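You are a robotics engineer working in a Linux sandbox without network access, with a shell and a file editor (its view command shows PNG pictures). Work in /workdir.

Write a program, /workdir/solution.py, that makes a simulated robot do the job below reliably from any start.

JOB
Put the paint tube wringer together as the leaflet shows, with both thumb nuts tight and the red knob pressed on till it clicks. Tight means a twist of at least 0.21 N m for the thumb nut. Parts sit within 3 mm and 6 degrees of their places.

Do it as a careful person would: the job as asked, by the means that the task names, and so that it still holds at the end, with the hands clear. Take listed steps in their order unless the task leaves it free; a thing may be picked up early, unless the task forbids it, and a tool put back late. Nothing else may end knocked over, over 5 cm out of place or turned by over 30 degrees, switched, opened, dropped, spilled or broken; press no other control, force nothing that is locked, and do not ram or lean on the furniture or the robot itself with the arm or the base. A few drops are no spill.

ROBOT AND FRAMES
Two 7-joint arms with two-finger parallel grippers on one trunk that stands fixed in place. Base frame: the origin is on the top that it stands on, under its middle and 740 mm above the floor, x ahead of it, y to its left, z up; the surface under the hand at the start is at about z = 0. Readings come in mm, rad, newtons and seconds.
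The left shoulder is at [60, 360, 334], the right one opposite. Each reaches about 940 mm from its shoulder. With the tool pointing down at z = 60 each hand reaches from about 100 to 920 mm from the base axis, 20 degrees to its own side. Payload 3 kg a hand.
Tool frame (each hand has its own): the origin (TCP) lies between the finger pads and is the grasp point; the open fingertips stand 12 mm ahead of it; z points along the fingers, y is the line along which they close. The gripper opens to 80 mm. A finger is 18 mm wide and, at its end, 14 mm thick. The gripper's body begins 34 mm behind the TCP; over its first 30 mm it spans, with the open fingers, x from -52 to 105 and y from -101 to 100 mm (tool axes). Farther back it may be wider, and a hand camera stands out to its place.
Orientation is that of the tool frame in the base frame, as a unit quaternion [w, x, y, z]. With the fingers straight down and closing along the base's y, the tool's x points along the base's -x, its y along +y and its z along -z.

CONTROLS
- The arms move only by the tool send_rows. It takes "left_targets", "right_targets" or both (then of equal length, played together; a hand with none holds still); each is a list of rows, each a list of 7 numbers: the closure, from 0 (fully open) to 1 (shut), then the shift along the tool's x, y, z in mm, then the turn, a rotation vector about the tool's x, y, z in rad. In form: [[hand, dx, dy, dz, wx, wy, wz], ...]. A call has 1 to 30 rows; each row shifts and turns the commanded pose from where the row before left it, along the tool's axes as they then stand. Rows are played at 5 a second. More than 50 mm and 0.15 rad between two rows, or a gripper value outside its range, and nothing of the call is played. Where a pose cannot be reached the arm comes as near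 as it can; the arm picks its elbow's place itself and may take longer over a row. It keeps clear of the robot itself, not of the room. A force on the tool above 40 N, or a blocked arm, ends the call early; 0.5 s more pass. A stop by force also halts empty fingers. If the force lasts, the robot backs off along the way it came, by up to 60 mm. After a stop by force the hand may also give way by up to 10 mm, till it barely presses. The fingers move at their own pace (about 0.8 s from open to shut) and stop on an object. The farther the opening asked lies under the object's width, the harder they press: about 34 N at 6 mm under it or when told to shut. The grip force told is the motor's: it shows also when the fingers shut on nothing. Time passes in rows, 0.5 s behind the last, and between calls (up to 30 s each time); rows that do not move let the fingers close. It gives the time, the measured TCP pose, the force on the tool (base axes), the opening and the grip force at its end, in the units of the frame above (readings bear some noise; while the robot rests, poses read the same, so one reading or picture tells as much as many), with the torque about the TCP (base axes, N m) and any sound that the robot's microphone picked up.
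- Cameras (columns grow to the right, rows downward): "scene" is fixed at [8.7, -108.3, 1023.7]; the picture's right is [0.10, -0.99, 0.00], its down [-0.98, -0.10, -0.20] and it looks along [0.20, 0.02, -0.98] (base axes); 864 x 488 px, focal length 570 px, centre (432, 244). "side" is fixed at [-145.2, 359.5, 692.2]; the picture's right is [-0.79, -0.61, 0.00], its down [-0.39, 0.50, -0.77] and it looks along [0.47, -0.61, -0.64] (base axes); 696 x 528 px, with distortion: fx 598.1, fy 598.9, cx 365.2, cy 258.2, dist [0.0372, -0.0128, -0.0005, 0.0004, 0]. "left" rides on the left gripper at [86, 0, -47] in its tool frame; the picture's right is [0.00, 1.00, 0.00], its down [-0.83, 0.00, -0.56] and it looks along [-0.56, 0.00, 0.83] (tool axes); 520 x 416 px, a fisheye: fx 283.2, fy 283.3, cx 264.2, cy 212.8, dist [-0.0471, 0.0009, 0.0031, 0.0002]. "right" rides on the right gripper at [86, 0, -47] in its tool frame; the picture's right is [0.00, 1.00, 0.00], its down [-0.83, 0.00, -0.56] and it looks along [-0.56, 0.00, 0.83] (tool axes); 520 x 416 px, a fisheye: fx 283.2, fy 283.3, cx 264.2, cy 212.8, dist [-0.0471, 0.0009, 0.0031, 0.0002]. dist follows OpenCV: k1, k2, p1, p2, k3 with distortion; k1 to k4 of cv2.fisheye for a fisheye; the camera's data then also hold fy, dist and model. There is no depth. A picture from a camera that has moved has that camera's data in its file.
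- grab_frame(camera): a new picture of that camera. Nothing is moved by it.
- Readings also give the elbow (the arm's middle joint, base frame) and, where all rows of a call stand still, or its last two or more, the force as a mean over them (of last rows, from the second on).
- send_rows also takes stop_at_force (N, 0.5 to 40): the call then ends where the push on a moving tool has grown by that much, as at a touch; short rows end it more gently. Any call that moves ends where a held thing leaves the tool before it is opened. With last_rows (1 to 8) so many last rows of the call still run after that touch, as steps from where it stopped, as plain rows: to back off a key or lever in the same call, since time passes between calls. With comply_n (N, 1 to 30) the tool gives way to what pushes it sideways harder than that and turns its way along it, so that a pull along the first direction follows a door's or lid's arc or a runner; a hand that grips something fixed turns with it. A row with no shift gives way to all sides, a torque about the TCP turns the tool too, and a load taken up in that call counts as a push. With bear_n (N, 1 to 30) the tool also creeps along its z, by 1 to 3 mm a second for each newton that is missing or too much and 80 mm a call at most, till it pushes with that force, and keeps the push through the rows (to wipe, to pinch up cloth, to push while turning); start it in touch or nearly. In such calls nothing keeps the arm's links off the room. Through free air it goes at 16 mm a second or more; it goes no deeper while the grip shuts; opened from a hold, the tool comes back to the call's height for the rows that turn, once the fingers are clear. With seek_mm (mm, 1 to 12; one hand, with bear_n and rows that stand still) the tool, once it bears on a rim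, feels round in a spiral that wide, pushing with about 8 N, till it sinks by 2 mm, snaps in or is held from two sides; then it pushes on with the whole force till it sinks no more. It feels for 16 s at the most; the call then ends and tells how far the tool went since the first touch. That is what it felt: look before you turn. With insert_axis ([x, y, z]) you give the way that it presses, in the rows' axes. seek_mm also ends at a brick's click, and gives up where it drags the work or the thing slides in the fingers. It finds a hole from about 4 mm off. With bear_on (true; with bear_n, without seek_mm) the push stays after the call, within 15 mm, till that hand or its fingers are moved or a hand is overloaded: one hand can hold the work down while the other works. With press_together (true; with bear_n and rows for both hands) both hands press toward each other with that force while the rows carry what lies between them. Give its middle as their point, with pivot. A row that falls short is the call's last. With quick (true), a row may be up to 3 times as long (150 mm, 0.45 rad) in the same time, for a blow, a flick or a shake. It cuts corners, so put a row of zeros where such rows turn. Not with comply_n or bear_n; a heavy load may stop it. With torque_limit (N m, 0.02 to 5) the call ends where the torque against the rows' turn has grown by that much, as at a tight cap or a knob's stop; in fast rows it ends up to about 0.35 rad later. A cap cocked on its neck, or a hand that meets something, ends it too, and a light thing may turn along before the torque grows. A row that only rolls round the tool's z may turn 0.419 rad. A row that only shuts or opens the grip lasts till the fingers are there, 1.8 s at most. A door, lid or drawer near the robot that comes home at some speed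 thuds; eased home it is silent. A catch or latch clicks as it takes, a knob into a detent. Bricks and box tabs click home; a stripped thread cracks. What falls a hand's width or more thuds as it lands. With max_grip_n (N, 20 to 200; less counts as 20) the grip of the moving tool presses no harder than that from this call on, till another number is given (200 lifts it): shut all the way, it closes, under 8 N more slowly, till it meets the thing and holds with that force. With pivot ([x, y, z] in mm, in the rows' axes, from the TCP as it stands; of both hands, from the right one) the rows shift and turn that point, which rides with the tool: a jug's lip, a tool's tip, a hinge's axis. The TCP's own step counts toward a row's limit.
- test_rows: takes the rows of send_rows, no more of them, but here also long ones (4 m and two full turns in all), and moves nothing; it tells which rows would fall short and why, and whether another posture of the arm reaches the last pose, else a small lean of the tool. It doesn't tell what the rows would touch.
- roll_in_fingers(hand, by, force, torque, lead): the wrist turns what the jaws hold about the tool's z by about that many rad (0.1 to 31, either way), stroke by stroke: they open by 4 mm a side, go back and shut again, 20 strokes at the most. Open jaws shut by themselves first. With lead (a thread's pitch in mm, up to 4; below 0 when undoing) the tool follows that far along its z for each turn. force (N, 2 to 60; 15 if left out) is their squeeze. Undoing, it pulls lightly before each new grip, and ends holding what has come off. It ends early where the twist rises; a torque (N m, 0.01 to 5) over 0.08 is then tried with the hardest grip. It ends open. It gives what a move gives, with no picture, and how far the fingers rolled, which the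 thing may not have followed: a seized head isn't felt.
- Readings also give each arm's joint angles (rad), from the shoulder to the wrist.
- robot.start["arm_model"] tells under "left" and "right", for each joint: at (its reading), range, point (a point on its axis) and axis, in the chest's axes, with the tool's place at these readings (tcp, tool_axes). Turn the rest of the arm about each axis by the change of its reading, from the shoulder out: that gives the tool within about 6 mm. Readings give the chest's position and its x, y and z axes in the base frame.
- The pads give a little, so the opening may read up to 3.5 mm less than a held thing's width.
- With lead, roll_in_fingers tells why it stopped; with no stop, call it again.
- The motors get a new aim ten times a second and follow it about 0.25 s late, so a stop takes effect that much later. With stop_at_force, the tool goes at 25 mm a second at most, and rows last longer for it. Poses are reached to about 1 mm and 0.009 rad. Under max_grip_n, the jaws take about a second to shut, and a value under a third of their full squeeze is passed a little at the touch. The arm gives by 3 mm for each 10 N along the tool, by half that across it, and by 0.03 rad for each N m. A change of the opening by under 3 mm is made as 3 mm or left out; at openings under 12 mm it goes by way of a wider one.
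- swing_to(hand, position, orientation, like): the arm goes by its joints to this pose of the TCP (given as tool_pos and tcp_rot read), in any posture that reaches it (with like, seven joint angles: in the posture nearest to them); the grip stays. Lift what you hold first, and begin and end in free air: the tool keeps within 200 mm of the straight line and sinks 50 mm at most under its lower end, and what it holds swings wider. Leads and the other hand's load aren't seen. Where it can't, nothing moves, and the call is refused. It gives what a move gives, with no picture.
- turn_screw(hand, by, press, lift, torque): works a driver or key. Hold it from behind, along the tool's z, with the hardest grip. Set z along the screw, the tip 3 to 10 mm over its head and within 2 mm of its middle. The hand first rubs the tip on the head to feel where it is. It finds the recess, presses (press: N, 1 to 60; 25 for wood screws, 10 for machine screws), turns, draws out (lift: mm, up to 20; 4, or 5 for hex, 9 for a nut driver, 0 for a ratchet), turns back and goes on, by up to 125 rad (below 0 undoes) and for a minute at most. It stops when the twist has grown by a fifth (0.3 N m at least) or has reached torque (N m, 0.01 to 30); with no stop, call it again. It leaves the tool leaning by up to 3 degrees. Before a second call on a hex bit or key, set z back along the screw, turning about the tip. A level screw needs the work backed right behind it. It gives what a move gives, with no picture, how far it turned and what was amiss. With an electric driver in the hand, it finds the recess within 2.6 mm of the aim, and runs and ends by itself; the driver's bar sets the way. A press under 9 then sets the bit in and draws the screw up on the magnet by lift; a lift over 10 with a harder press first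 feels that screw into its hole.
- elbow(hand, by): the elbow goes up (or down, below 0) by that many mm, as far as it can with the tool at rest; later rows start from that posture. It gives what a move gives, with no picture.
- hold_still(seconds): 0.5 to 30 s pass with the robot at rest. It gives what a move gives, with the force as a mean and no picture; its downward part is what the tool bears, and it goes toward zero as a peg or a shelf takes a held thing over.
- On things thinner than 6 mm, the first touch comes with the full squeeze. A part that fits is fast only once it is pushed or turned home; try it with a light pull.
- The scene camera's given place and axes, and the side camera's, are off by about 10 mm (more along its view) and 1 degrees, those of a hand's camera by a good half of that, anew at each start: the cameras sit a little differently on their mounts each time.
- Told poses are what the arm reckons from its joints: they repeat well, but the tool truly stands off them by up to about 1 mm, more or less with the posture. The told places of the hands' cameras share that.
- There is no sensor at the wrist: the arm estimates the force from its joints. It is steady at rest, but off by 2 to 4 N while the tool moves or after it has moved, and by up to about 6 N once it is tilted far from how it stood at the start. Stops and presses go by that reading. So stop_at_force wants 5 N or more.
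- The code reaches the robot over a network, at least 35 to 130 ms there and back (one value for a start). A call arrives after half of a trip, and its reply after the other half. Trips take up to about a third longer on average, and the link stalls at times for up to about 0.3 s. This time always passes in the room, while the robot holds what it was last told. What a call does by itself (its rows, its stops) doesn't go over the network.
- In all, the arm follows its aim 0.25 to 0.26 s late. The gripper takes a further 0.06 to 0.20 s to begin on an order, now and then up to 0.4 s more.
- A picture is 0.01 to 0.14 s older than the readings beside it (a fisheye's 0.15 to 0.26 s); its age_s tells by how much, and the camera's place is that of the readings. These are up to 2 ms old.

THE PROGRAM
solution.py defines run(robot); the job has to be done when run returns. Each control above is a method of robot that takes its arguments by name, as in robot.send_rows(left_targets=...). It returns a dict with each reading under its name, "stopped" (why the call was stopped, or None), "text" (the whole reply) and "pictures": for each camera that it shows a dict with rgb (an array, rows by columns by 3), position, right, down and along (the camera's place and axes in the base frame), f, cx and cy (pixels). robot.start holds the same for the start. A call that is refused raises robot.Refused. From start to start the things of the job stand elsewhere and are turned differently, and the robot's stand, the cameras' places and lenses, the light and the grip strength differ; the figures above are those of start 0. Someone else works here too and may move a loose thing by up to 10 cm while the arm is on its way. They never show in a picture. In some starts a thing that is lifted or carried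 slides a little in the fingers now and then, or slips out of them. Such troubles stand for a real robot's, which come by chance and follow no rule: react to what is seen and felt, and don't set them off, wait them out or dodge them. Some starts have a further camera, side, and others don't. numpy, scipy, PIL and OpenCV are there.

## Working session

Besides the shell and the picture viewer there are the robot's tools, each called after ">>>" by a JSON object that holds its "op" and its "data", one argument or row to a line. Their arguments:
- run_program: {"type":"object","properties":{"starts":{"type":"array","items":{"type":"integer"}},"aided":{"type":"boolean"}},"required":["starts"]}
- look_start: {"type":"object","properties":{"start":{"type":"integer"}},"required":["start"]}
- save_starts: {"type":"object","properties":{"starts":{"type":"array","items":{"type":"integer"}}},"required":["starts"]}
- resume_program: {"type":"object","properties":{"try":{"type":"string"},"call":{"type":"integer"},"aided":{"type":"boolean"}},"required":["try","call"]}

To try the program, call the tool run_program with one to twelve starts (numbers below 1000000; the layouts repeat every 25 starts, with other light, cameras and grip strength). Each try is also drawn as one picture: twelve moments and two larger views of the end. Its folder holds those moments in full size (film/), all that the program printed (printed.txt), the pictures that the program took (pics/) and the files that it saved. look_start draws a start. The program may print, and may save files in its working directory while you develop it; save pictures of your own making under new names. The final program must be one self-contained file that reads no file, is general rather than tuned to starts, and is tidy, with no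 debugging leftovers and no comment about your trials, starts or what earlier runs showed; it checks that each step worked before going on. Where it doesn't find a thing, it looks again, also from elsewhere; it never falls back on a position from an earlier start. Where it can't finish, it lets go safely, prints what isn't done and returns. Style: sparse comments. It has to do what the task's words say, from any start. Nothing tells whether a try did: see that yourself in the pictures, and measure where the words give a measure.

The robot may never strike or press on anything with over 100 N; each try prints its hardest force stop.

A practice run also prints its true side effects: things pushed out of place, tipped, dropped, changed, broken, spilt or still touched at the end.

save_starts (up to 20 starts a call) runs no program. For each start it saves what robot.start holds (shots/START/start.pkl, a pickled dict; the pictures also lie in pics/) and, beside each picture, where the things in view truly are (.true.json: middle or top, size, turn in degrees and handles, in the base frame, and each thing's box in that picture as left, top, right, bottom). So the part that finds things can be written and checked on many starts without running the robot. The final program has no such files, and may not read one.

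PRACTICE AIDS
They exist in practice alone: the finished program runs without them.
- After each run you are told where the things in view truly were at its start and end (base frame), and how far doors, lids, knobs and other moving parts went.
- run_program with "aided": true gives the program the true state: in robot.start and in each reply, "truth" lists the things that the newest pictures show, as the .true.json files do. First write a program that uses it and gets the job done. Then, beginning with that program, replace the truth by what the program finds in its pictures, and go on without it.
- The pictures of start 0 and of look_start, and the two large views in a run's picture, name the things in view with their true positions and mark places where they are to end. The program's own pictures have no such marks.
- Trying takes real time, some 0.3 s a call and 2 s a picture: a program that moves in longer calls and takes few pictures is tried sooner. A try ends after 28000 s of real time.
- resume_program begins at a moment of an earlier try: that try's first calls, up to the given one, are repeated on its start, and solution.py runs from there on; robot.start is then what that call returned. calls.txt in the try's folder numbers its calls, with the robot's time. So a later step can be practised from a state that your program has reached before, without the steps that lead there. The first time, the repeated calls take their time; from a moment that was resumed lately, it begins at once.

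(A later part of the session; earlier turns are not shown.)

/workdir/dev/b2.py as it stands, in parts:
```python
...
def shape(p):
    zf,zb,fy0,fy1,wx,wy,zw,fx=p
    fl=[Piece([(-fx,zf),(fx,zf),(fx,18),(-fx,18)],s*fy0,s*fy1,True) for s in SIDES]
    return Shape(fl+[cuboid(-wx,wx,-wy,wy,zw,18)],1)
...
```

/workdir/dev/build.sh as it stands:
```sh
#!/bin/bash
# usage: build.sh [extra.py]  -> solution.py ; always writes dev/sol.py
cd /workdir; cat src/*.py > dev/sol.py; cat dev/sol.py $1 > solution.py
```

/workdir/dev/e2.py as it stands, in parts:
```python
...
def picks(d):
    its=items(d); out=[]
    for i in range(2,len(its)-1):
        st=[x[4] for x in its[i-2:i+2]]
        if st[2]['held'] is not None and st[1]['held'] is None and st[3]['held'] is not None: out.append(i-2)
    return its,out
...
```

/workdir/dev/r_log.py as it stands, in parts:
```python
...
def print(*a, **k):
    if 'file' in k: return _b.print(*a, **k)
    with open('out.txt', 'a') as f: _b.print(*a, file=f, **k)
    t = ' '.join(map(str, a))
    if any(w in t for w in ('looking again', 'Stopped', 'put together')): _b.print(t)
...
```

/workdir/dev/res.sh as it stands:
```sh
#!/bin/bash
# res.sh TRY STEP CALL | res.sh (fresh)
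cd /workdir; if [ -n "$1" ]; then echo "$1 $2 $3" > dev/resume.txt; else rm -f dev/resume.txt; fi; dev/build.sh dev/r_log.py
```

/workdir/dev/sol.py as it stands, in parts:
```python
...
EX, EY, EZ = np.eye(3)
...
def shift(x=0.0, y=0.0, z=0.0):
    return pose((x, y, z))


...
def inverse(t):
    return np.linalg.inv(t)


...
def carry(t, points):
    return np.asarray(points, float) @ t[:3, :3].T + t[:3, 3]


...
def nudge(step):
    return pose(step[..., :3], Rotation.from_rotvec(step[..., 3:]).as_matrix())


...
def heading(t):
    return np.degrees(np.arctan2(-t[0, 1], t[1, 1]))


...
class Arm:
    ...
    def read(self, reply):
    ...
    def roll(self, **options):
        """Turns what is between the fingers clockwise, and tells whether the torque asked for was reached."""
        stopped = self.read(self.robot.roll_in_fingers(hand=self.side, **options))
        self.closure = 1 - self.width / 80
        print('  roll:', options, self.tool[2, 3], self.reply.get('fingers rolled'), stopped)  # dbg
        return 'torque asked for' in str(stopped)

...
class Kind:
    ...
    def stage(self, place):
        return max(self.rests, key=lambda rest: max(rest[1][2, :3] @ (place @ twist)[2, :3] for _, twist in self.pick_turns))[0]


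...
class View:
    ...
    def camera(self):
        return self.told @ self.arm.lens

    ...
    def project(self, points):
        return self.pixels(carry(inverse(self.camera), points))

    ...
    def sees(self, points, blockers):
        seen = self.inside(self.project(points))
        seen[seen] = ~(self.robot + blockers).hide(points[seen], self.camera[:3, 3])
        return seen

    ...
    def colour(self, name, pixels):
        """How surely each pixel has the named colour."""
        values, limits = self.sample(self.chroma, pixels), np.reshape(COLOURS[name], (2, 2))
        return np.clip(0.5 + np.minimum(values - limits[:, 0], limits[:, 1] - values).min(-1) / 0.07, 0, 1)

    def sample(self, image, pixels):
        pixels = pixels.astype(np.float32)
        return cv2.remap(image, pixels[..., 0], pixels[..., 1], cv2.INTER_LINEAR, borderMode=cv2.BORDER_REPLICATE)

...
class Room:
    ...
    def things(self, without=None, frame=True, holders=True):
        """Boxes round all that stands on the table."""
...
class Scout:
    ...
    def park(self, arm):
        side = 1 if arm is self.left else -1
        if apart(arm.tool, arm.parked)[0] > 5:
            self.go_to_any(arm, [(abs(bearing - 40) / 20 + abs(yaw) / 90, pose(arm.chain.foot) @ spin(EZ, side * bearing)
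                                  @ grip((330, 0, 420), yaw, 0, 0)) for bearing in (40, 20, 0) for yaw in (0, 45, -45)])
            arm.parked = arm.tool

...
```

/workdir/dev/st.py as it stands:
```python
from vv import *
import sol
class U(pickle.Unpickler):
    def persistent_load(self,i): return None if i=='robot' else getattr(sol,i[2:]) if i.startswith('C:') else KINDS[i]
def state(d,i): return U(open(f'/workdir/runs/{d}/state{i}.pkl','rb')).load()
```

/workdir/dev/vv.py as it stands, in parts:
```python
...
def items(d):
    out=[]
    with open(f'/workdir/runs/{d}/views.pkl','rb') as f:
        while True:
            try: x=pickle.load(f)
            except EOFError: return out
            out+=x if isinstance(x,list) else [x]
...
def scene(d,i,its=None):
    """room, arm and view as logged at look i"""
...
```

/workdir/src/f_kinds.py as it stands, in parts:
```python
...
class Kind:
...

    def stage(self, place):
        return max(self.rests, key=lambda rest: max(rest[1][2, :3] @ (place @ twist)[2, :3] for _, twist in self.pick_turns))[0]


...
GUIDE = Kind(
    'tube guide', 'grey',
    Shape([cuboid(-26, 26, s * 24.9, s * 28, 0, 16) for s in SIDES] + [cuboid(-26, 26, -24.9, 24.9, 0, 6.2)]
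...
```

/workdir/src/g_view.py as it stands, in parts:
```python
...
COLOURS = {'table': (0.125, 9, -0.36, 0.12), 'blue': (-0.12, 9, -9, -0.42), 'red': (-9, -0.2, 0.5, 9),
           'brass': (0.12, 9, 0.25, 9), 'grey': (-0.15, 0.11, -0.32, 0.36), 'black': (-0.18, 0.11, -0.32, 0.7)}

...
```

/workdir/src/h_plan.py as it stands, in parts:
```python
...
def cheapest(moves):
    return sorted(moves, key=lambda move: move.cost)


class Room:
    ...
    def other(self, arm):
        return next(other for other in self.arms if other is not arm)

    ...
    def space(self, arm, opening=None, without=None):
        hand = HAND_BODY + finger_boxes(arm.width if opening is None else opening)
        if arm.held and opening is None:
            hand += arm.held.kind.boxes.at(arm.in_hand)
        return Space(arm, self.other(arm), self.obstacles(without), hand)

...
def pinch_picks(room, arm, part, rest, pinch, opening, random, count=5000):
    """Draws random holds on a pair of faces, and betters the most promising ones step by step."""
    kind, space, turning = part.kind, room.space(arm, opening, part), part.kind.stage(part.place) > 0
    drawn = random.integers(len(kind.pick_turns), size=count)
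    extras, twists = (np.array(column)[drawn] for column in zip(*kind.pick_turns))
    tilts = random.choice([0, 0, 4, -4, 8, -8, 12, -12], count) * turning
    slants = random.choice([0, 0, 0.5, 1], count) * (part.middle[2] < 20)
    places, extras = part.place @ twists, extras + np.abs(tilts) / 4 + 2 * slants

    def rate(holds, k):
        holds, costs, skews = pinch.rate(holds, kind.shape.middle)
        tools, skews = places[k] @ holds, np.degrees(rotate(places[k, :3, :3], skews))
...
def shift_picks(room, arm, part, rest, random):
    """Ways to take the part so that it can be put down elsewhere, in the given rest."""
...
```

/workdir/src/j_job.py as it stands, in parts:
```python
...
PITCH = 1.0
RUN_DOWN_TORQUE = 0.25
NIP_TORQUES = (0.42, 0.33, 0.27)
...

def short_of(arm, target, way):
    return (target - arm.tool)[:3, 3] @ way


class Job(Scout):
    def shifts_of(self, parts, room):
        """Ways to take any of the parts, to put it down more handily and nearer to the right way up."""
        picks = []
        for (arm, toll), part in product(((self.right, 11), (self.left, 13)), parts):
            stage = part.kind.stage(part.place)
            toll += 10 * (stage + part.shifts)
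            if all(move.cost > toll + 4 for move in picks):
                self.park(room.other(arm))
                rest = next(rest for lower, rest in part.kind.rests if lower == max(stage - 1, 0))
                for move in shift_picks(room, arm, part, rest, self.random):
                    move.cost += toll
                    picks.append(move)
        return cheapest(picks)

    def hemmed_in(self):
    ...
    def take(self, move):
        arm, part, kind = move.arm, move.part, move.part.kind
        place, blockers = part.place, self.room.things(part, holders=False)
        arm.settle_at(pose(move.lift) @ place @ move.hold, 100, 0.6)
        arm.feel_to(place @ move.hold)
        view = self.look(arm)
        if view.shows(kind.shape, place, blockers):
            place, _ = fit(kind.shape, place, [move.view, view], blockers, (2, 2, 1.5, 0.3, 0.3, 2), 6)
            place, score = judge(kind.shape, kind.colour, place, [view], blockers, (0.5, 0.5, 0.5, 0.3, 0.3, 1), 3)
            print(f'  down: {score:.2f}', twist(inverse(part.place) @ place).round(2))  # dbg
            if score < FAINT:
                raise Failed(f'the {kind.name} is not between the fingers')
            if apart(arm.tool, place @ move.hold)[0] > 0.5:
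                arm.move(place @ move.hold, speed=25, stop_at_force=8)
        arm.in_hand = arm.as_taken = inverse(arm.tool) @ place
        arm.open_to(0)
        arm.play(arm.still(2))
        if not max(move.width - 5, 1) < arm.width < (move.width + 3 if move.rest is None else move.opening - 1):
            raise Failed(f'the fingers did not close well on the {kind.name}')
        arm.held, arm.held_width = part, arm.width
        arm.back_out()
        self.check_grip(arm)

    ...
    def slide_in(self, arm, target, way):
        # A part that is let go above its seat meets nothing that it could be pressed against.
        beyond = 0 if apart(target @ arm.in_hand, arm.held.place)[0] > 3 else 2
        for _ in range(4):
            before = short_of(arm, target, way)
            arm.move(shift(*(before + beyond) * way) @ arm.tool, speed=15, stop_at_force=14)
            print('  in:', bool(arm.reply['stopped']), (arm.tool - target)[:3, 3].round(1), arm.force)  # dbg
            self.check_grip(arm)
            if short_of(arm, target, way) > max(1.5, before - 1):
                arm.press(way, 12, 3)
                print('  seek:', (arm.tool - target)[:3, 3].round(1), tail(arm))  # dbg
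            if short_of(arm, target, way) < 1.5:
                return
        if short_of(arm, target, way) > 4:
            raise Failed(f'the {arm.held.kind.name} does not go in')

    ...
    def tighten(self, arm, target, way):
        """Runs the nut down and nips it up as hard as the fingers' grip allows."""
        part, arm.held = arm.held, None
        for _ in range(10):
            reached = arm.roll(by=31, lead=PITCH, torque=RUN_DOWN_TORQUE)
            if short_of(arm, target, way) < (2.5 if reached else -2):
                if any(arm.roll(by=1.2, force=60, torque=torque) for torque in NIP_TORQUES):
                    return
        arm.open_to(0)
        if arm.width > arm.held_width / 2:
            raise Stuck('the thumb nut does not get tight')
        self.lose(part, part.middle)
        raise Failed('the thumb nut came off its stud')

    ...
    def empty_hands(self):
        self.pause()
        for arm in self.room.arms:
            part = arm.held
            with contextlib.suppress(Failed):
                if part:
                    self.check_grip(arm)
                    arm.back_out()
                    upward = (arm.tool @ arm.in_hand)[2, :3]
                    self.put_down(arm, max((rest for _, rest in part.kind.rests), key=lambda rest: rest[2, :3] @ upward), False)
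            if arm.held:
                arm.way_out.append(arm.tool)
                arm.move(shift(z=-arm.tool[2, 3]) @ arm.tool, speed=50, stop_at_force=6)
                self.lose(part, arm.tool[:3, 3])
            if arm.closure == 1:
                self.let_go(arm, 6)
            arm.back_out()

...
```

```bash
cd /workdir; head -12 runs/030_start9/out.txt | cut -c1-200; grep -n "step 3" -A32 runs/030_start9/out.txt | cut -c1-220; cat dev/raw.py | head -20
```

```text
#0 #1 #2 #3 #4 #5 leaflet 0.58 [ 477. -358.] 2
#6 #7 #8 #9 right camera fitted, share 0.72 0 [ -1.424  -5.755 -11.447  -0.002   0.01   -0.006] [ 310.2 -349.3    0.2] 0.01
leaflet 0.69 [ 478. -351.] 3
long roller [(0.78, 193.0, -120.0), (0.0, 140.0, -141.0)]
short roller [(0.8, 141.0, -141.0)]
red knob [(0.78, 406.0, -158.0)]
bridge plate [(0.96, 335.0, -523.0)]
tube guide [(0.81, 302.0, -713.0)]
brass block [(0.87, 388.0, -635.0)]
brass block [(0.83, 174.0, -260.0)]
thumb nut [(0.89, 213.0, -395.0)]
thumb nut [(0.92, 254.0, -520.0)]
55:[step 3 call 312 cpu 98] #48 thumb nut right shift 21.7 at 543.2
56-  above: 0.64 [ 1.68  0.74 -0.01 -0.    0.   -0.  ]
57-#49   down: 0.75 [-0.41  0.3   0.78 -0.    0.   -0.  ]
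58-#50   in hand: 0.66/0.71 [0.6 0.  1. ] [ 1.5  0.8 -0.4]  put down [1.2 0.4 0.1] [ 225. -621.    0.]
59-#51   lies: 0.85 [ 0.2  -2.15  0.   -0.   -0.    0.  ]
60-no hand can get at the brass block; looking again
61-[recover call 350] #52 #53 #54 no hand can get at the brass block; looking again
62-[recover call 373] #55 #56 #57 no hand can get at the brass block; looking again
63-[recover call 396] #58 #59 #60 no hand can get at the brass block; looking again
64-[recover call 419] #61 #62 #63 no hand can get at the brass block; looking again
65-[recover call 442] #64 #65 #66 no hand can get at the brass block; looking again
66-[recover call 465] #67 #68 #69 no hand can get at the brass block; looking again
67-[recover call 488] #70 #71 #72 no hand can get at the brass block; looking again
68-Stopped, since too many recoveries (dev). Not done: brass block, bridge plate, thumb nut, thumb nut, tube guide, red knob
from vv import *
import sys
its=items(sys.argv[1]); ims=[]
for i in sys.argv[2:]:
    im=(255*(its[int(i)][0]['rgb']/255.)**.7).astype(np.uint8).copy(); cv2.putText(im,i,(5,20),0,.6,(255,255,0),2); ims.append(im)
    print(i,its[int(i)][4]['call'],[(t['name'][:9],t['centre'],t['yaw'],t['tilt']) for t in its[int(i)][2] or [] if t['name'] in KN and (t['centre'][2]>30 or t['tilt']>3)])
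cam.save('a',cam.grid(ims,min(len(ims),3)))
```

```bash
cd /workdir; sed -n 13,55p runs/030_start9/out.txt | cut -c1-220; cd dev; cat > p13.py <<'E'
from st import *
import time
job=state('030_start9',3); room=job.room
for p in room.parts: print(p.kind.name,p.mounted,p.place[:3,3].round(),p.place[2,:3].round(2),p.kind.stage(p.place),p.shifts)
print(room.span, room.leaflet[:3,3], heading(room.leaflet), room.surveyed)
E
python p13.py
```

```text
[step 0 call 48 cpu 34] hemmed brass block 15.0 []
hemmed thumb nut 20.5 15.5
#10 thumb nut right shift 15.5 at 119.9
  above: 0.74 [ 1.   -0.06  0.01  0.   -0.    0.  ]
#11 the right arm was stopped: stopped (right hand): the held thing left the tool; the commanded pose is now the measured one; looking again
[recover call 68] #12 #13 #14 thumb nut [(0.89, 220.0, -402.0), (0.7, 273.0, -722.0), (0.67, 219.0, -401.0)]
#15 #16 #17   examined [0.78, 0.43, 0.57, 0.55, 0.36, 0.47]
hemmed thumb nut 19.0 []
#18 long roller right direct 7.6 at 219.8
  above: 0.76 [-1.28  1.24 -0.21  0.   -0.   -0.01]
#19   down: 0.68 [-0.08  0.66 -0.42  0.    0.   -0.01]
#20   in hand: 0.44/0.49 [ 1.  -0.8 -1.4] [0.  0.3 0.1]  frame: 0.76 [-0.5 -0.3  0.7]
#21   in hand: 0.46/0.46 [ 1.  -0.6 -1.2] [-0.  -0.7  0. ]  frame: 0.75 [-0.9 -0.1  0.7]
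  in: False [-0.1  0.5  0.2] [-1.   0.6 -0.5]
#22   seated: 0.67 1 [-0.9  1.6  2.8] 7.9
#23 #24 #25   seated: 0.73 4 [-0.2  0.4 -0.3] 0.2
[step 1 call 165 cpu 72] #26 short roller right direct 4.4 at 301.0
  above: 0.74 [-1.19 -0.14 -0.04  0.   -0.   -0.  ]
#27   down: 0.75 [ 0.05 -0.32  1.07 -0.01  0.   -0.  ]
#28   in hand: 0.26/0.44 [0.7 0.2 6.9] [-0.  13.8 -0.6]  frame: 0.72 [-1.1 -0.3  0.5]
#29   in hand: 0.48/0.61 [ 0.3 -0.   0.2] [0.  0.6 0.1]  frame: 0.78 [-0.6 -0.2  0.5]
  in: False [ 0.1  0.4 -0.3] [-0.8  1.   7. ]
#30   seated: 0.76 1 [-0.7 -0.7  0. ] 1.1
[step 2 call 205 cpu 75] #31 brass block right direct 5.1 at 354.7
  above: 0.94 [ 1.21  1.16  0.04 -0.   -0.    0.02]
#32   down: 0.94 [-0.37  0.13  1.34  0.   -0.01 -0.01]
< thud @223>   the right arm was stopped: stopped (right hand): the held thing left the tool; the commanded pose is now the measured one
the brass block slipped out of the fingers; looking again
[recover call 223] #33 #34 #35 brass block [(0.8, 418.0, -170.0), (0.79, 372.0, -160.0), (0.79, 427.0, -170.0)]
#36 #37 #38   examined [0.53, 0.54, 0.7, 0.44]
#39 brass block right shift 14.6 at 442.0
  above: 0.86 [-0.12  2.31  0.04 -0.   -0.    0.  ]
#40   down: 0.84 [ 0.09 -1.15  1.27  0.01 -0.   -0.  ]
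#41   in hand: 0.95/0.95 [-0.1  0.6 -0.1] [-0.  -0.1 -0. ]  put down [-0.1 -0.6  0.5] [ 300. -196.    0.]
#42   lies: 0.86 [ 0.63  1.14  0.08  0.   -0.   -0.  ]
#43 brass block right direct 4.6 at 476.4
  above: 0.97 [ 0.46 -1.01  0.   -0.   -0.    0.01]
#44   down: 0.96 [-0.17  0.03  0.96 -0.   -0.01 -0.  ]
#45   in hand: 0.87/0.91 [-0.1  0.6  0.1] [ 0.  -0.7 -0.2]  frame: 0.73 [-0.4 -0.4  0.8]
#46   in hand: 0.89/0.89 [-0.   0.6 -0. ] [ 0.1 -0.7 -0.2]  frame: 0.66 [-0.5 -0.3  1.1]
  in: False [-0.   0.4 -0.4] [-0.3 -0.2 -0.4]
#47   seated: 0.93 1 [ 0.  -1.6  1.6] 3.9
[step 3 call 312 cpu 98] #48 thumb nut right shift 21.7 at 543.2
long roller True [ 310. -349.   44.] [-0. -0.  1.] 0 0
short roller True [ 310. -349.   68.] [-0. -0.  1.] 0 0
red knob False [ 406. -158.   29.] [0. 0. 1.] 0 0
bridge plate False [ 335. -522.    0.] [ 0. -0.  1.] 0 0
tube guide False [ 301. -713.   -0.] [-0.  0.  1.] 0 0
brass block True [ 310. -304.   72.] [-0. -0.  1.] 0 1
thumb nut False [ 254. -519.    0.] [0. 0. 1.] 0 0
thumb nut False [ 220. -402.   -0.] [0. 0. 1.] 0 0
brass block False [ 495. -635.    9.] [ 0.  1. -0.] 1 0
(np.float64(-72.0), np.float64(728.0), np.float64(-966.0), 200.0) [ 477.95 -351.35    5.01] 2.585204674109538 True
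```

View /workdir/runs/030_start9/film.png

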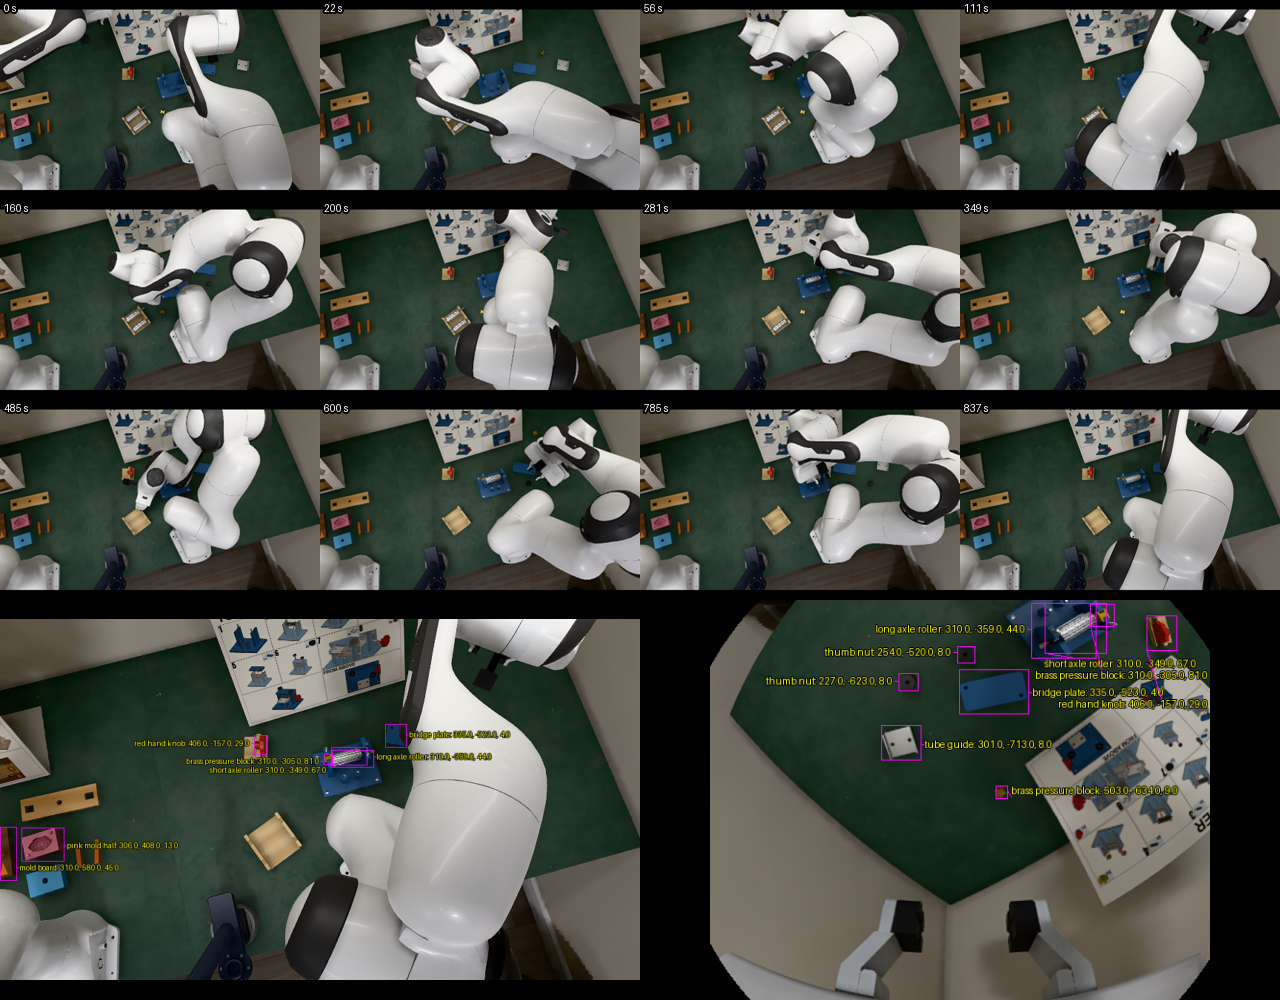

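```bash
cd /workdir; grep -n -B5 -A4 "not between" runs/030_start7/out.txt runs/030_start10/out.txt | cut -d- -f2- | cut -c1-200; grep -n -B5 -A3 "bridge plate slipped" runs/030_start10/out.txt | cut -c1-200
```

```text
107-#74   in hand: 0.35/0.41 [ 0.1 -0.   0.1] [ 0.  -0.2 -0.1]  put down [-0.6  0.4  0. ] [ 350. -346.    0.]
108-#75   lies: 0.85 [-0.97  4.    0.07  0.   -0.   -0.3 ]
109-#76 tube guide right direct 2.8 at 1292.6
110-  above: 0.57 [ 0.13  0.4   0.09 -0.   -0.    0.  ]
111-#77   down: 0.29 [-0.24 -0.26  0.41 -0.   -0.   -0.01]
runs/030_start7/out.txt:112:the tube guide is not between the fingers; looking again
113-[recover call 567] #78 #79 #80 #81 tube guide right direct 2.8 at 1336.0
114-  above: 0.59 [-0.01  0.02  0.01 -0.    0.    0.  ]
115-#82   down: 0.29 [-0.41  0.08  0.46 -0.   -0.   -0.  ]
runs/030_start7/out.txt:116:the tube guide is not between the fingers; looking again
117-[recover call 595] #83 #84 #85 #86 tube guide right direct 2.8 at 1386.3
118-  above: 0.62 [-0.14  0.08  0.13  0.   -0.   -0.  ]
119-#87   down: 0.33 [-0.49  0.01  0.6  -0.   -0.   -0.01]
120-#88   in hand: 0.71/0.77 [-0.5 -0.5  0.2] [ 0.   0.  -0.1]  frame: 0.71 [1.2 0.4 0.7]
-
28-  in: False [ 0.1  0.4 -0.7] [ 0.7 -0.5  4.8]
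29-#19   seated: 0.75 1 [-0.2  0.6  0.6] 1.8
30-[step 2 call 120 cpu 63] #20 brass block right direct 4.5 at 210.8
31-  above: 0.92 [ 0.52 -1.04  0.04 -0.   -0.   -0.  ]
32-#21   down: 0.00 [-0.04 -0.48 -0.34 -0.    0.    0.  ]
runs/030_start10/out.txt:33:the brass block is not between the fingers; looking again
34-[recover call 134] #22 #23 #24   gone: brass block 0.0
35-brass block [(0.8, 443.0, -126.0)]
36-#25 brass block right direct 4.8 at 242.8
37-  above: 0.91 [ 0.56 -0.08  0.03 -0.   -0.    0.04]
49-#34   seated: 0.92 1 [-0.2  0.1  0.1] 1.6
50-[step 4 call 223 cpu 69] #35 bridge plate right direct 4.3 at 339.3
51-  above: 0.98 [-0.28  0.75  0.16  0.    0.   -0.  ]
52-#36   down: 0.95 [ 0.14 -0.33  0.76  0.    0.   -0.  ]
53-< thud @243>   the right arm was stopped: stopped (right hand): the held thing left the tool; the commanded pose is now the measured one
54:the bridge plate slipped out of the fingers; looking again
55-[recover call 243] #37 #38 #39 bridge plate [(0.98, 364.0, -365.0), (0.91, 364.0, -365.0), (0.49, 329.0, -226.0)]
56-#40 #41 #42   examined [0.94, 0.3, 0.88]
57-#43 bridge plate right direct 5.3 at 458.9
58-  above: 1.00 [ 0.19  0.07  0.05 -0.    0.   -0.  ]
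59-#44   down: 0.99 [ 0.06 -0.01  0.3  -0.    0.   -0.  ]
60:the bridge plate slipped out of the fingers; looking again
61-[recover call 294] #45 #46 #47 bridge plate [(0.95, 366.0, -365.0), (0.88, 366.0, -365.0), (0.75, 288.0, -249.0)]
62-#48 #49 #50   examined [0.95, 0.29, 0.88]
63-#51 bridge plate right direct 5.3 at 579.3
```

```bash
cd /workdir/dev; python raw.py 030_start7 72 73 74 75 76 77; grep -n "step 7" -A6 ../runs/030_start7/out.txt | cut -c1-200; tail -22 ../runs/030_start7/out.txt | cut -c1-200
```

```text
72 531 [('long axle', [310.0, -160.0, 44.0], 0.0, 90), ('short axl', [311.0, -149.0, 68.0], -180.0, 90), ('brass pre', [310.0, -104.0, 81.0], 90.0, 1), ('brass pre', [310.0, -195.0, 81.0], -90.0, 1), ('bridge pl', [310.0, -151.0, 95.0], -90.0, 0), ('thumb nut', [293.0, -195.0, 106.0], -162.0, 0), ('thumb nut', [327.0, -105.0, 106.0], 8.0, 0), ('red hand ', [281.0, -29.0, 29.0], 99.0, 90)]
73 535 [('long axle', [310.0, -160.0, 44.0], 0.0, 90), ('short axl', [311.0, -149.0, 68.0], -180.0, 90), ('brass pre', [310.0, -104.0, 81.0], 90.0, 1), ('brass pre', [310.0, -195.0, 81.0], -90.0, 1), ('bridge pl', [310.0, -151.0, 95.0], -90.0, 0), ('thumb nut', [293.0, -195.0, 106.0], -162.0, 0), ('thumb nut', [327.0, -105.0, 106.0], 8.0, 0), ('red hand ', [281.0, -29.0, 29.0], 99.0, 90)]
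74 547 [('long axle', [310.0, -160.0, 44.0], 0.0, 90), ('short axl', [311.0, -149.0, 68.0], -180.0, 90), ('brass pre', [310.0, -104.0, 81.0], 90.0, 1), ('brass pre', [310.0, -195.0, 81.0], -90.0, 1), ('bridge pl', [310.0, -151.0, 95.0], -90.0, 0), ('tube guid', [351.0, -350.0, 53.0], 43.0, 1), ('thumb nut', [293.0, -195.0, 106.0], -162.0, 0), ('thumb nut', [327.0, -105.0, 106.0], 8.0, 0), ('red hand ', [281.0, -29.0, 29.0], 99.0, 90)]
75 553 [('long axle', [310.0, -160.0, 44.0], 0.0, 90), ('short axl', [311.0, -149.0, 68.0], -180.0, 90), ('brass pre', [310.0, -104.0, 81.0], 90.0, 1), ('brass pre', [310.0, -195.0, 81.0], -90.0, 1), ('bridge pl', [310.0, -151.0, 95.0], -90.0, 0), ('thumb nut', [293.0, -195.0, 106.0], -162.0, 0), ('thumb nut', [327.0, -105.0, 106.0], 8.0, 0), ('red hand ', [281.0, -29.0, 29.0], 99.0, 90)]
76 562 [('long axle', [310.0, -160.0, 44.0], 0.0, 90), ('short axl', [311.0, -149.0, 68.0], -180.0, 90), ('brass pre', [310.0, -104.0, 81.0], 90.0, 1), ('brass pre', [310.0, -195.0, 81.0], -90.0, 1), ('bridge pl', [310.0, -151.0, 95.0], -90.0, 0), ('thumb nut', [293.0, -195.0, 106.0], -162.0, 0), ('thumb nut', [327.0, -105.0, 106.0], 8.0, 0), ('red hand ', [281.0, -29.0, 29.0], 99.0, 90)]
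77 567 [('long axle', [310.0, -160.0, 44.0], 0.0, 90), ('short axl', [311.0, -149.0, 68.0], -180.0, 90), ('brass pre', [310.0, -104.0, 81.0], 90.0, 1), ('brass pre', [310.0, -195.0, 81.0], -90.0, 1), ('bridge pl', [310.0, -151.0, 95.0], -90.0, 0), ('thumb nut', [293.0, -195.0, 106.0], -162.0, 0), ('thumb nut', [327.0, -105.0, 106.0], 8.0, 0), ('red hand ', [281.0, -29.0, 29.0], 99.0, 90)]
104:[step 7 call 520 cpu 131] #72 tube guide right shift 18.8 at 1241.4
105-  above: 0.95 [ 0.87 -0.35  0.01  0.    0.   -0.  ]
106-#73   down: 0.79 [-0.05 -0.06  0.46 -0.    0.   -0.01]
107-#74   in hand: 0.35/0.41 [ 0.1 -0.   0.1] [ 0.  -0.2 -0.1]  put down [-0.6  0.4  0. ] [ 350. -346.    0.]
108-#75   lies: 0.85 [-0.97  4.    0.07  0.   -0.   -0.3 ]
109-#76 tube guide right direct 2.8 at 1292.6
110-  above: 0.57 [ 0.13  0.4   0.09 -0.   -0.    0.  ]
#88   in hand: 0.71/0.77 [-0.5 -0.5  0.2] [ 0.   0.  -0.1]  frame: 0.71 [1.2 0.4 0.7]
#89   in hand: 0.70/0.75 [-0.7 -0.4  0.4] [-0.1  0.  -0. ]  frame: 0.61 [0.9 0.2 0.9]
  in: False [-0.5 -0.4 -0.3] [ 0.1 -1.1  6.1]
#90   seated: 0.74 1 [0.6 0.  1.3] 1.1
[step 8 call 655 cpu 153] #91 red knob right shift 14.4 at 1446.7
  above: 0.69 [-0.07  0.39  0.12  0.   -0.   -0.01]
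#92   down: 0.70 [ 0.07  1.76  1.54 -0.   -0.   -0.01]
#93   in hand: 0.76/0.76 [ 0.1  0.3 -0.4] [0.  0.  0.2]  put down [0.8 0.1 2.7] [375.  54.  23.]
#94   lies: 0.64 [-2.12 -3.06  0.29 -0.   -0.   -0.02]
the red knob may not lie as it was put down; looking again
[recover call 688] #95 #96 #97 red knob [(0.85, 373.0, 53.0), (0.83, 372.0, 53.0), (0.53, 372.0, 51.0)]
#98 #99 #100   examined [0.67, 0.7, 0.49, 0.46, 0.33]
#101 red knob right direct 1.5 at 1539.9
  above: 0.72 [-0.45 -0.4   0.02 -0.    0.    0.  ]
#102   down: 0.76 [ 0.04  0.42  1.89  0.   -0.   -0.01]
#103   in hand: 0.75/0.76 [ 0.4  0.  -0.2] [ 0.1 -0.3 -0.1]  frame: 1.00 [ 0.2  0.7 -0. ]
#104   in hand: 0.59/0.67 [ 0.5  0.  -0.1] [ 0.1  0.4 -0.2]  frame: 0.00 [0. 0. 0.]
  touch: [ -0.5 -11.2   0.5] [0.1 0.3 0.2]
< snap @741>   press: [0.8 0.5 1.3] [-0.3 -4.9 -1.2] True heard: snap | stopped in row 10 (right hand): it sank and bears again, or is held from two sides; the commanded pose is now the measured one
#105   seated: 0.74 1 [ 1.4 -0.5  1.3] 5.5
  seated: 0.74 1 [ 1.4 -0.5  1.3] 5.5
The wringer is put together.
```

View /workdir/out/a.png

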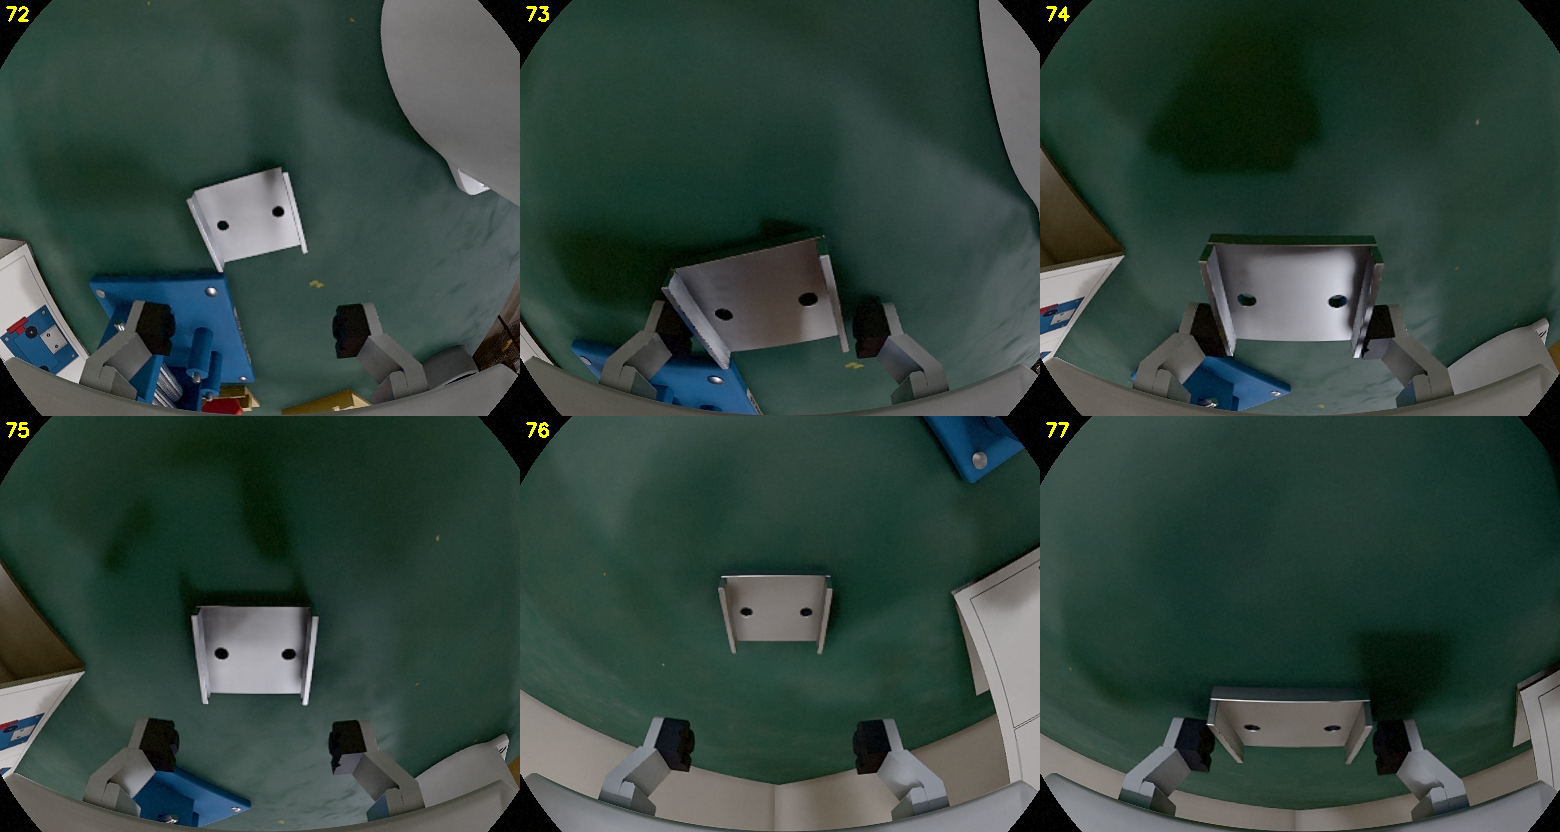

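```bash
cd /workdir/dev; cat > c3.py <<'E'
from vv import *
import glob,sys
# colour of cores of true grey parts / cradle in all logged views
rows={}
for d in sorted(glob.glob('/workdir/runs/02[89]*')+glob.glob('/workdir/runs/03*')):
    d=d.split('/')[-1]; its=items(d)
    for i in range(len(its)):
        room,A,v=scene(d,i,its)
        for p in room.parts:
            if p.kind.colour!='grey' or (A.held is p): continue
            if not any(t.kind is p.kind and np.linalg.norm(t.middle-p.middle)<4 for t in room.truth): continue
            if np.linalg.norm(v.camera[:3,3]-p.middle)>260: continue
            c=carry(p.place,p.kind.shape.cores); c=c[v.sees(c,room.things(p))]
            if len(c)<8: continue
            ch=v.sample(v.chroma,v.project(c)[None])[0]
            rows.setdefault(p.kind.name,[]).append((d,i,*np.median(ch,0),v.colour('grey',v.project(c)[None]).mean()))
        if room.cradle is not None and np.linalg.norm(v.camera[:3,3]-room.cradle[:3,3])<400:
            c=carry(room.cradle,[(x,y,-18) for x in (-8,0,8) for y in (-20,0,20)]); c=c[v.sees(c,room.things(holders=False))]
            if len(c)>5:
                ch=v.sample(v.chroma,v.project(c)[None])[0]; rows.setdefault('cradle',[]).append((d,i,*np.median(ch,0),0))
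for k,r in rows.items():
    a=np.array([x[2:] for x in r]); print(k,len(r)); print(np.percentile(a,[0,3,10,50,90,97,100],axis=0).T.round(2))
    if k!='cradle': print([(x[0],x[1],*np.round(x[2:],2).tolist()) for x in sorted(r,key=lambda x:x[4])[:6]])
E
python c3.py
```

```text
Traceback (most recent call last):
  File "/workdir/dev/c3.py", line 11, in <module>
    if not any(t.kind is p.kind and np.linalg.norm(t.middle-p.middle)<4 for t in room.truth): continue
           ~~~^^^^^^^^^^^^^^^^^^^^^^^^^^^^^^^^^^^^^^^^^^^^^^^^^^^^^^^^^^^^^^^^^^^^^^^^^^^^^^
  File "/workdir/dev/c3.py", line 11, in <genexpr>
    if not any(t.kind is p.kind and np.linalg.norm(t.middle-p.middle)<4 for t in room.truth): continue
               ^^^^^^
AttributeError: 'tuple' object has no attribute 'kind'
```

```bash
cd /workdir/dev; sed -i 's/any(t.kind is p.kind and np.linalg.norm(t.middle-p.middle)<4 for t in room.truth)/any(t[0] is p.kind and np.linalg.norm(carry(t[1],p.kind.shape.middle)-p.middle)<4 for t in room.truth)/' c3.py; python c3.py
```

```text
long roller 178
[[-0.07 -0.05 -0.03  0.01  0.04  0.12  0.22]
 [-1.03 -0.48 -0.31  0.06  0.21  0.26  0.35]
 [ 0.11  0.33  0.44  0.77  0.94  1.    1.  ]]
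[('029_start1', 22, -0.06, -0.44, 0.11), ('029_start12', 36, 0.21, -1.03, 0.11), ('029_start1', 23, -0.02, -0.38, 0.17), ('029_start1', 34, 0.02, -0.69, 0.21), ('030_start7', 43, 0.08, -0.37, 0.33), ('029_start12', 34, 0.13, -0.81, 0.33)]
short roller 181
[[-0.05 -0.04 -0.02  0.    0.09  0.23  0.31]
 [-1.28 -1.09 -0.2   0.11  0.28  0.37  0.64]
 [ 0.    0.    0.26  0.79  0.98  1.    1.  ]]
[('029_start1', 36, 0.3, -1.28, 0.0), ('029_start1', 37, 0.19, -1.03, 0.0), ('029_start12', 55, 0.19, -1.15, 0.0), ('029_start12', 56, 0.21, -1.19, 0.0), ('030_start10', 54, 0.25, -1.16, 0.0), ('030_start11', 41, 0.23, -1.07, 0.0)]
cradle 160
[[ 0.    0.03  0.04  0.08  0.18  0.26  0.32]
 [-0.78  0.42  0.47  0.59  0.88  1.03  1.13]
 [ 0.    0.    0.    0.    0.    0.    0.  ]]
tube guide 116
[[-0.1  -0.03 -0.02 -0.01  0.02  0.27  0.35]
 [-0.13  0.02  0.07  0.15  0.25  0.39  0.52]
 [ 0.03  0.17  0.42  0.86  1.    1.    1.  ]]
[('030_start7', 92, -0.1, 0.52, 0.03), ('030_start7', 82, 0.01, 0.41, 0.15), ('029_start12', 51, 0.3, 0.1, 0.17), ('029_start12', 52, 0.3, 0.06, 0.17), ('030_start7', 87, 0.01, 0.41, 0.17), ('030_start7', 77, 0.01, 0.42, 0.17)]
```

```bash
cd /workdir; python - <<'E'
def sub(p,a,b):
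    s=open(p).read(); assert s.count(a)==1,(p,a,s.count(a)); open(p,'w').write(s.replace(a,b))
sub('src/g_view.py',"""'brass': (0.12, 9, 0.25, 9), 'grey': (-0.15, 0.11, -0.32, 0.36), 'black': (-0.18, 0.11, -0.32, 0.7)}""",
"""'brass': (0.12, 9, 0.25, 9), 'grey': (-0.15, 0.11, -0.32, 0.36), 'steel': (-0.16, 0.11, -0.32, 0.54),
           'black': (-0.18, 0.11, -0.32, 0.7)}""")
sub('src/f_kinds.py',"'tube guide', 'grey'","'tube guide', 'steel'")
sub('src/f_kinds.py','''    def stage(self, place):
        return max(self.rests, key=lambda rest: max(rest[1][2, :3] @ (place @ twist)[2, :3] for _, twist in self.pick_turns))[0]
''','''    def lie(self, place):
        """The entry of rests that a place comes nearest to."""
        return max(self.rests, key=lambda rest: max(rest[1][2, :3] @ (place @ twist)[2, :3] for _, twist in self.pick_turns))

    def stage(self, place):
        return self.lie(place)[0]
''')
sub('src/h_plan.py','''    kind, space, turning = part.kind, room.space(arm, opening, part), part.kind.stage(part.place) > 0
''','''    kind, space = part.kind, room.space(arm, opening, part)
    turning = kind.stage(part.place) > kind.stage(rest)
''')
sub('src/j_job.py','''        for (arm, toll), part in product(((self.right, 11), (self.left, 13)), parts):
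            stage = part.kind.stage(part.place)
            toll += 10 * (stage + part.shifts)
            if all(move.cost > toll + 4 for move in picks):
                self.park(room.other(arm))
                rest = next(rest for lower, rest in part.kind.rests if lower == max(stage - 1, 0))
                for move in shift_picks(room, arm, part, rest, self.random):
                    move.cost += toll
                    picks.append(move)
        return cheapest(picks)
''','''        for turning, (arm, toll), part in product((True, False), ((self.right, 11), (self.left, 13)), parts):
            stage, rest = part.kind.lie(part.place)
            toll += 10 * (stage + part.shifts) + 14 * (not turning)
            if (turning or stage) and all(move.cost > toll + 4 for move in picks):
                self.park(room.other(arm))
                if turning:
                    rest = next(better for lower, better in part.kind.rests if lower == max(stage - 1, 0))
                for move in shift_picks(room, arm, part, rest, self.random):
                    move.cost += toll
                    picks.append(move)
        return cheapest(picks)
''')
sub('src/j_job.py','''def short_of(''','''def squared(in_hand):
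    """The closing fingers turn a part till its nearest axis lies along their way."""
    axis = in_hand[:3, np.abs(in_hand[1, :3]).argmax()]
    return nudge(np.r_[0, 0, 0, np.cross(axis, EY) * np.sign(axis[1])]) @ in_hand


def short_of(''')
sub('src/j_job.py',"arm.in_hand = arm.as_taken = inverse(arm.tool) @ place","arm.in_hand = arm.as_taken = squared(inverse(arm.tool) @ place)")
sub('src/j_job.py','''        part, arm.held = arm.held, None
        for _ in range(10):
            reached = arm.roll(by=31, lead=PITCH, torque=RUN_DOWN_TORQUE)
            if short_of(arm, target, way) < (2.5 if reached else -2):
                if any(arm.roll(by=1.2, force=60, torque=torque) for torque in NIP_TORQUES):
                    return
''','''        part, arm.held, to_go = arm.held, None, short_of(arm, target, way)
        for _ in range(10):
            reached = arm.roll(by=31, lead=PITCH, torque=RUN_DOWN_TORQUE)
            to_go -= PITCH * arm.reply['fingers rolled'] / (2 * np.pi)
            down = to_go < (2.5 if reached else -2)
            # The hand creeps over the strokes, so its height is set anew.
            arm.move(shift(*(short_of(arm, target, way) - (0.5 if down else 3.5)) * way) @ arm.tool, speed=25, stop_at_force=8)
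            if down and any(arm.roll(by=1.2, force=60, torque=torque) for torque in NIP_TORQUES):
                return
            if down:
                arm.move(shift(*-3 * way) @ arm.tool, speed=25)
''')
sub('src/j_job.py','''                    upward = (arm.tool @ arm.in_hand)[2, :3]
''','''                    upward = (arm.tool @ arm.in_hand)[2, :3]
''')
E
grep -n "upward" -A1 src/j_job.py; dev/build.sh; cd dev; cat > p13.py <<'E'
from st import *
import time
job=state('030_start9',3); room=job.room; job.park=lambda a:None
part=room.parts[-1]; t=time.time()
for m in job.shifts_of([part],room): print(m.arm.side,round(m.cost,1),m.width,m.opening,m.rest[2,:3].round(1),m.path[-1][:3,2].round(2))
print(time.time()-t)
E
python p13.py
```

```text
331:                    upward = (arm.tool @ arm.in_hand)[2, :3]
332:                    self.put_down(arm, max((rest for _, rest in part.kind.rests), key=lambda rest: rest[2, :3] @ upward), False)
333-            if arm.held:
right 37.3 18 30 [0. 1. 0.] [ 0.14  0.02 -0.99]
right 37.6 18 30 [0. 1. 0.] [ 0.15  0.04 -0.99]
2.889049768447876
```

```bash
cd /workdir; python - <<'E'
def sub(p,a,b):
    s=open(p).read(); assert s.count(a)==1,(p,a,s.count(a)); open(p,'w').write(s.replace(a,b))
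sub('src/j_job.py','''            down = to_go < (2.5 if reached else -2)
            # The hand creeps over the strokes, so its height is set anew.
            arm.move(shift(*(short_of(arm, target, way) - (0.5 if down else 3.5)) * way) @ arm.tool, speed=25, stop_at_force=8)
            if down and any(arm.roll(by=1.2, force=60, torque=torque) for torque in NIP_TORQUES):
                return
            if down:
                arm.move(shift(*-3 * way) @ arm.tool, speed=25)
''','''            # The hand creeps over the strokes, so its height is set anew.
            if to_go < (2.5 if reached else -2):
                slide(arm, target, way, 0.5, 8)
                if any(arm.roll(by=1.2, force=60, torque=torque) for torque in NIP_TORQUES):
                    return
            slide(arm, target, way, 3.5, 8)
''')
sub('src/j_job.py','''class Job(Scout):''','''def slide(arm, target, way, short, force):
    """Moves the hand along the way till it is that far short of the target, or meets something."""
    arm.move(shift(*(short_of(arm, target, way) - short) * way) @ arm.tool, speed=15, stop_at_force=force)


class Job(Scout):''')
sub('src/j_job.py',"arm.move(shift(*(before + beyond) * way) @ arm.tool, speed=15, stop_at_force=14)","slide(arm, target, way, -beyond, 14)")
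E
dev/res.sh
```

```text
(no output)
```

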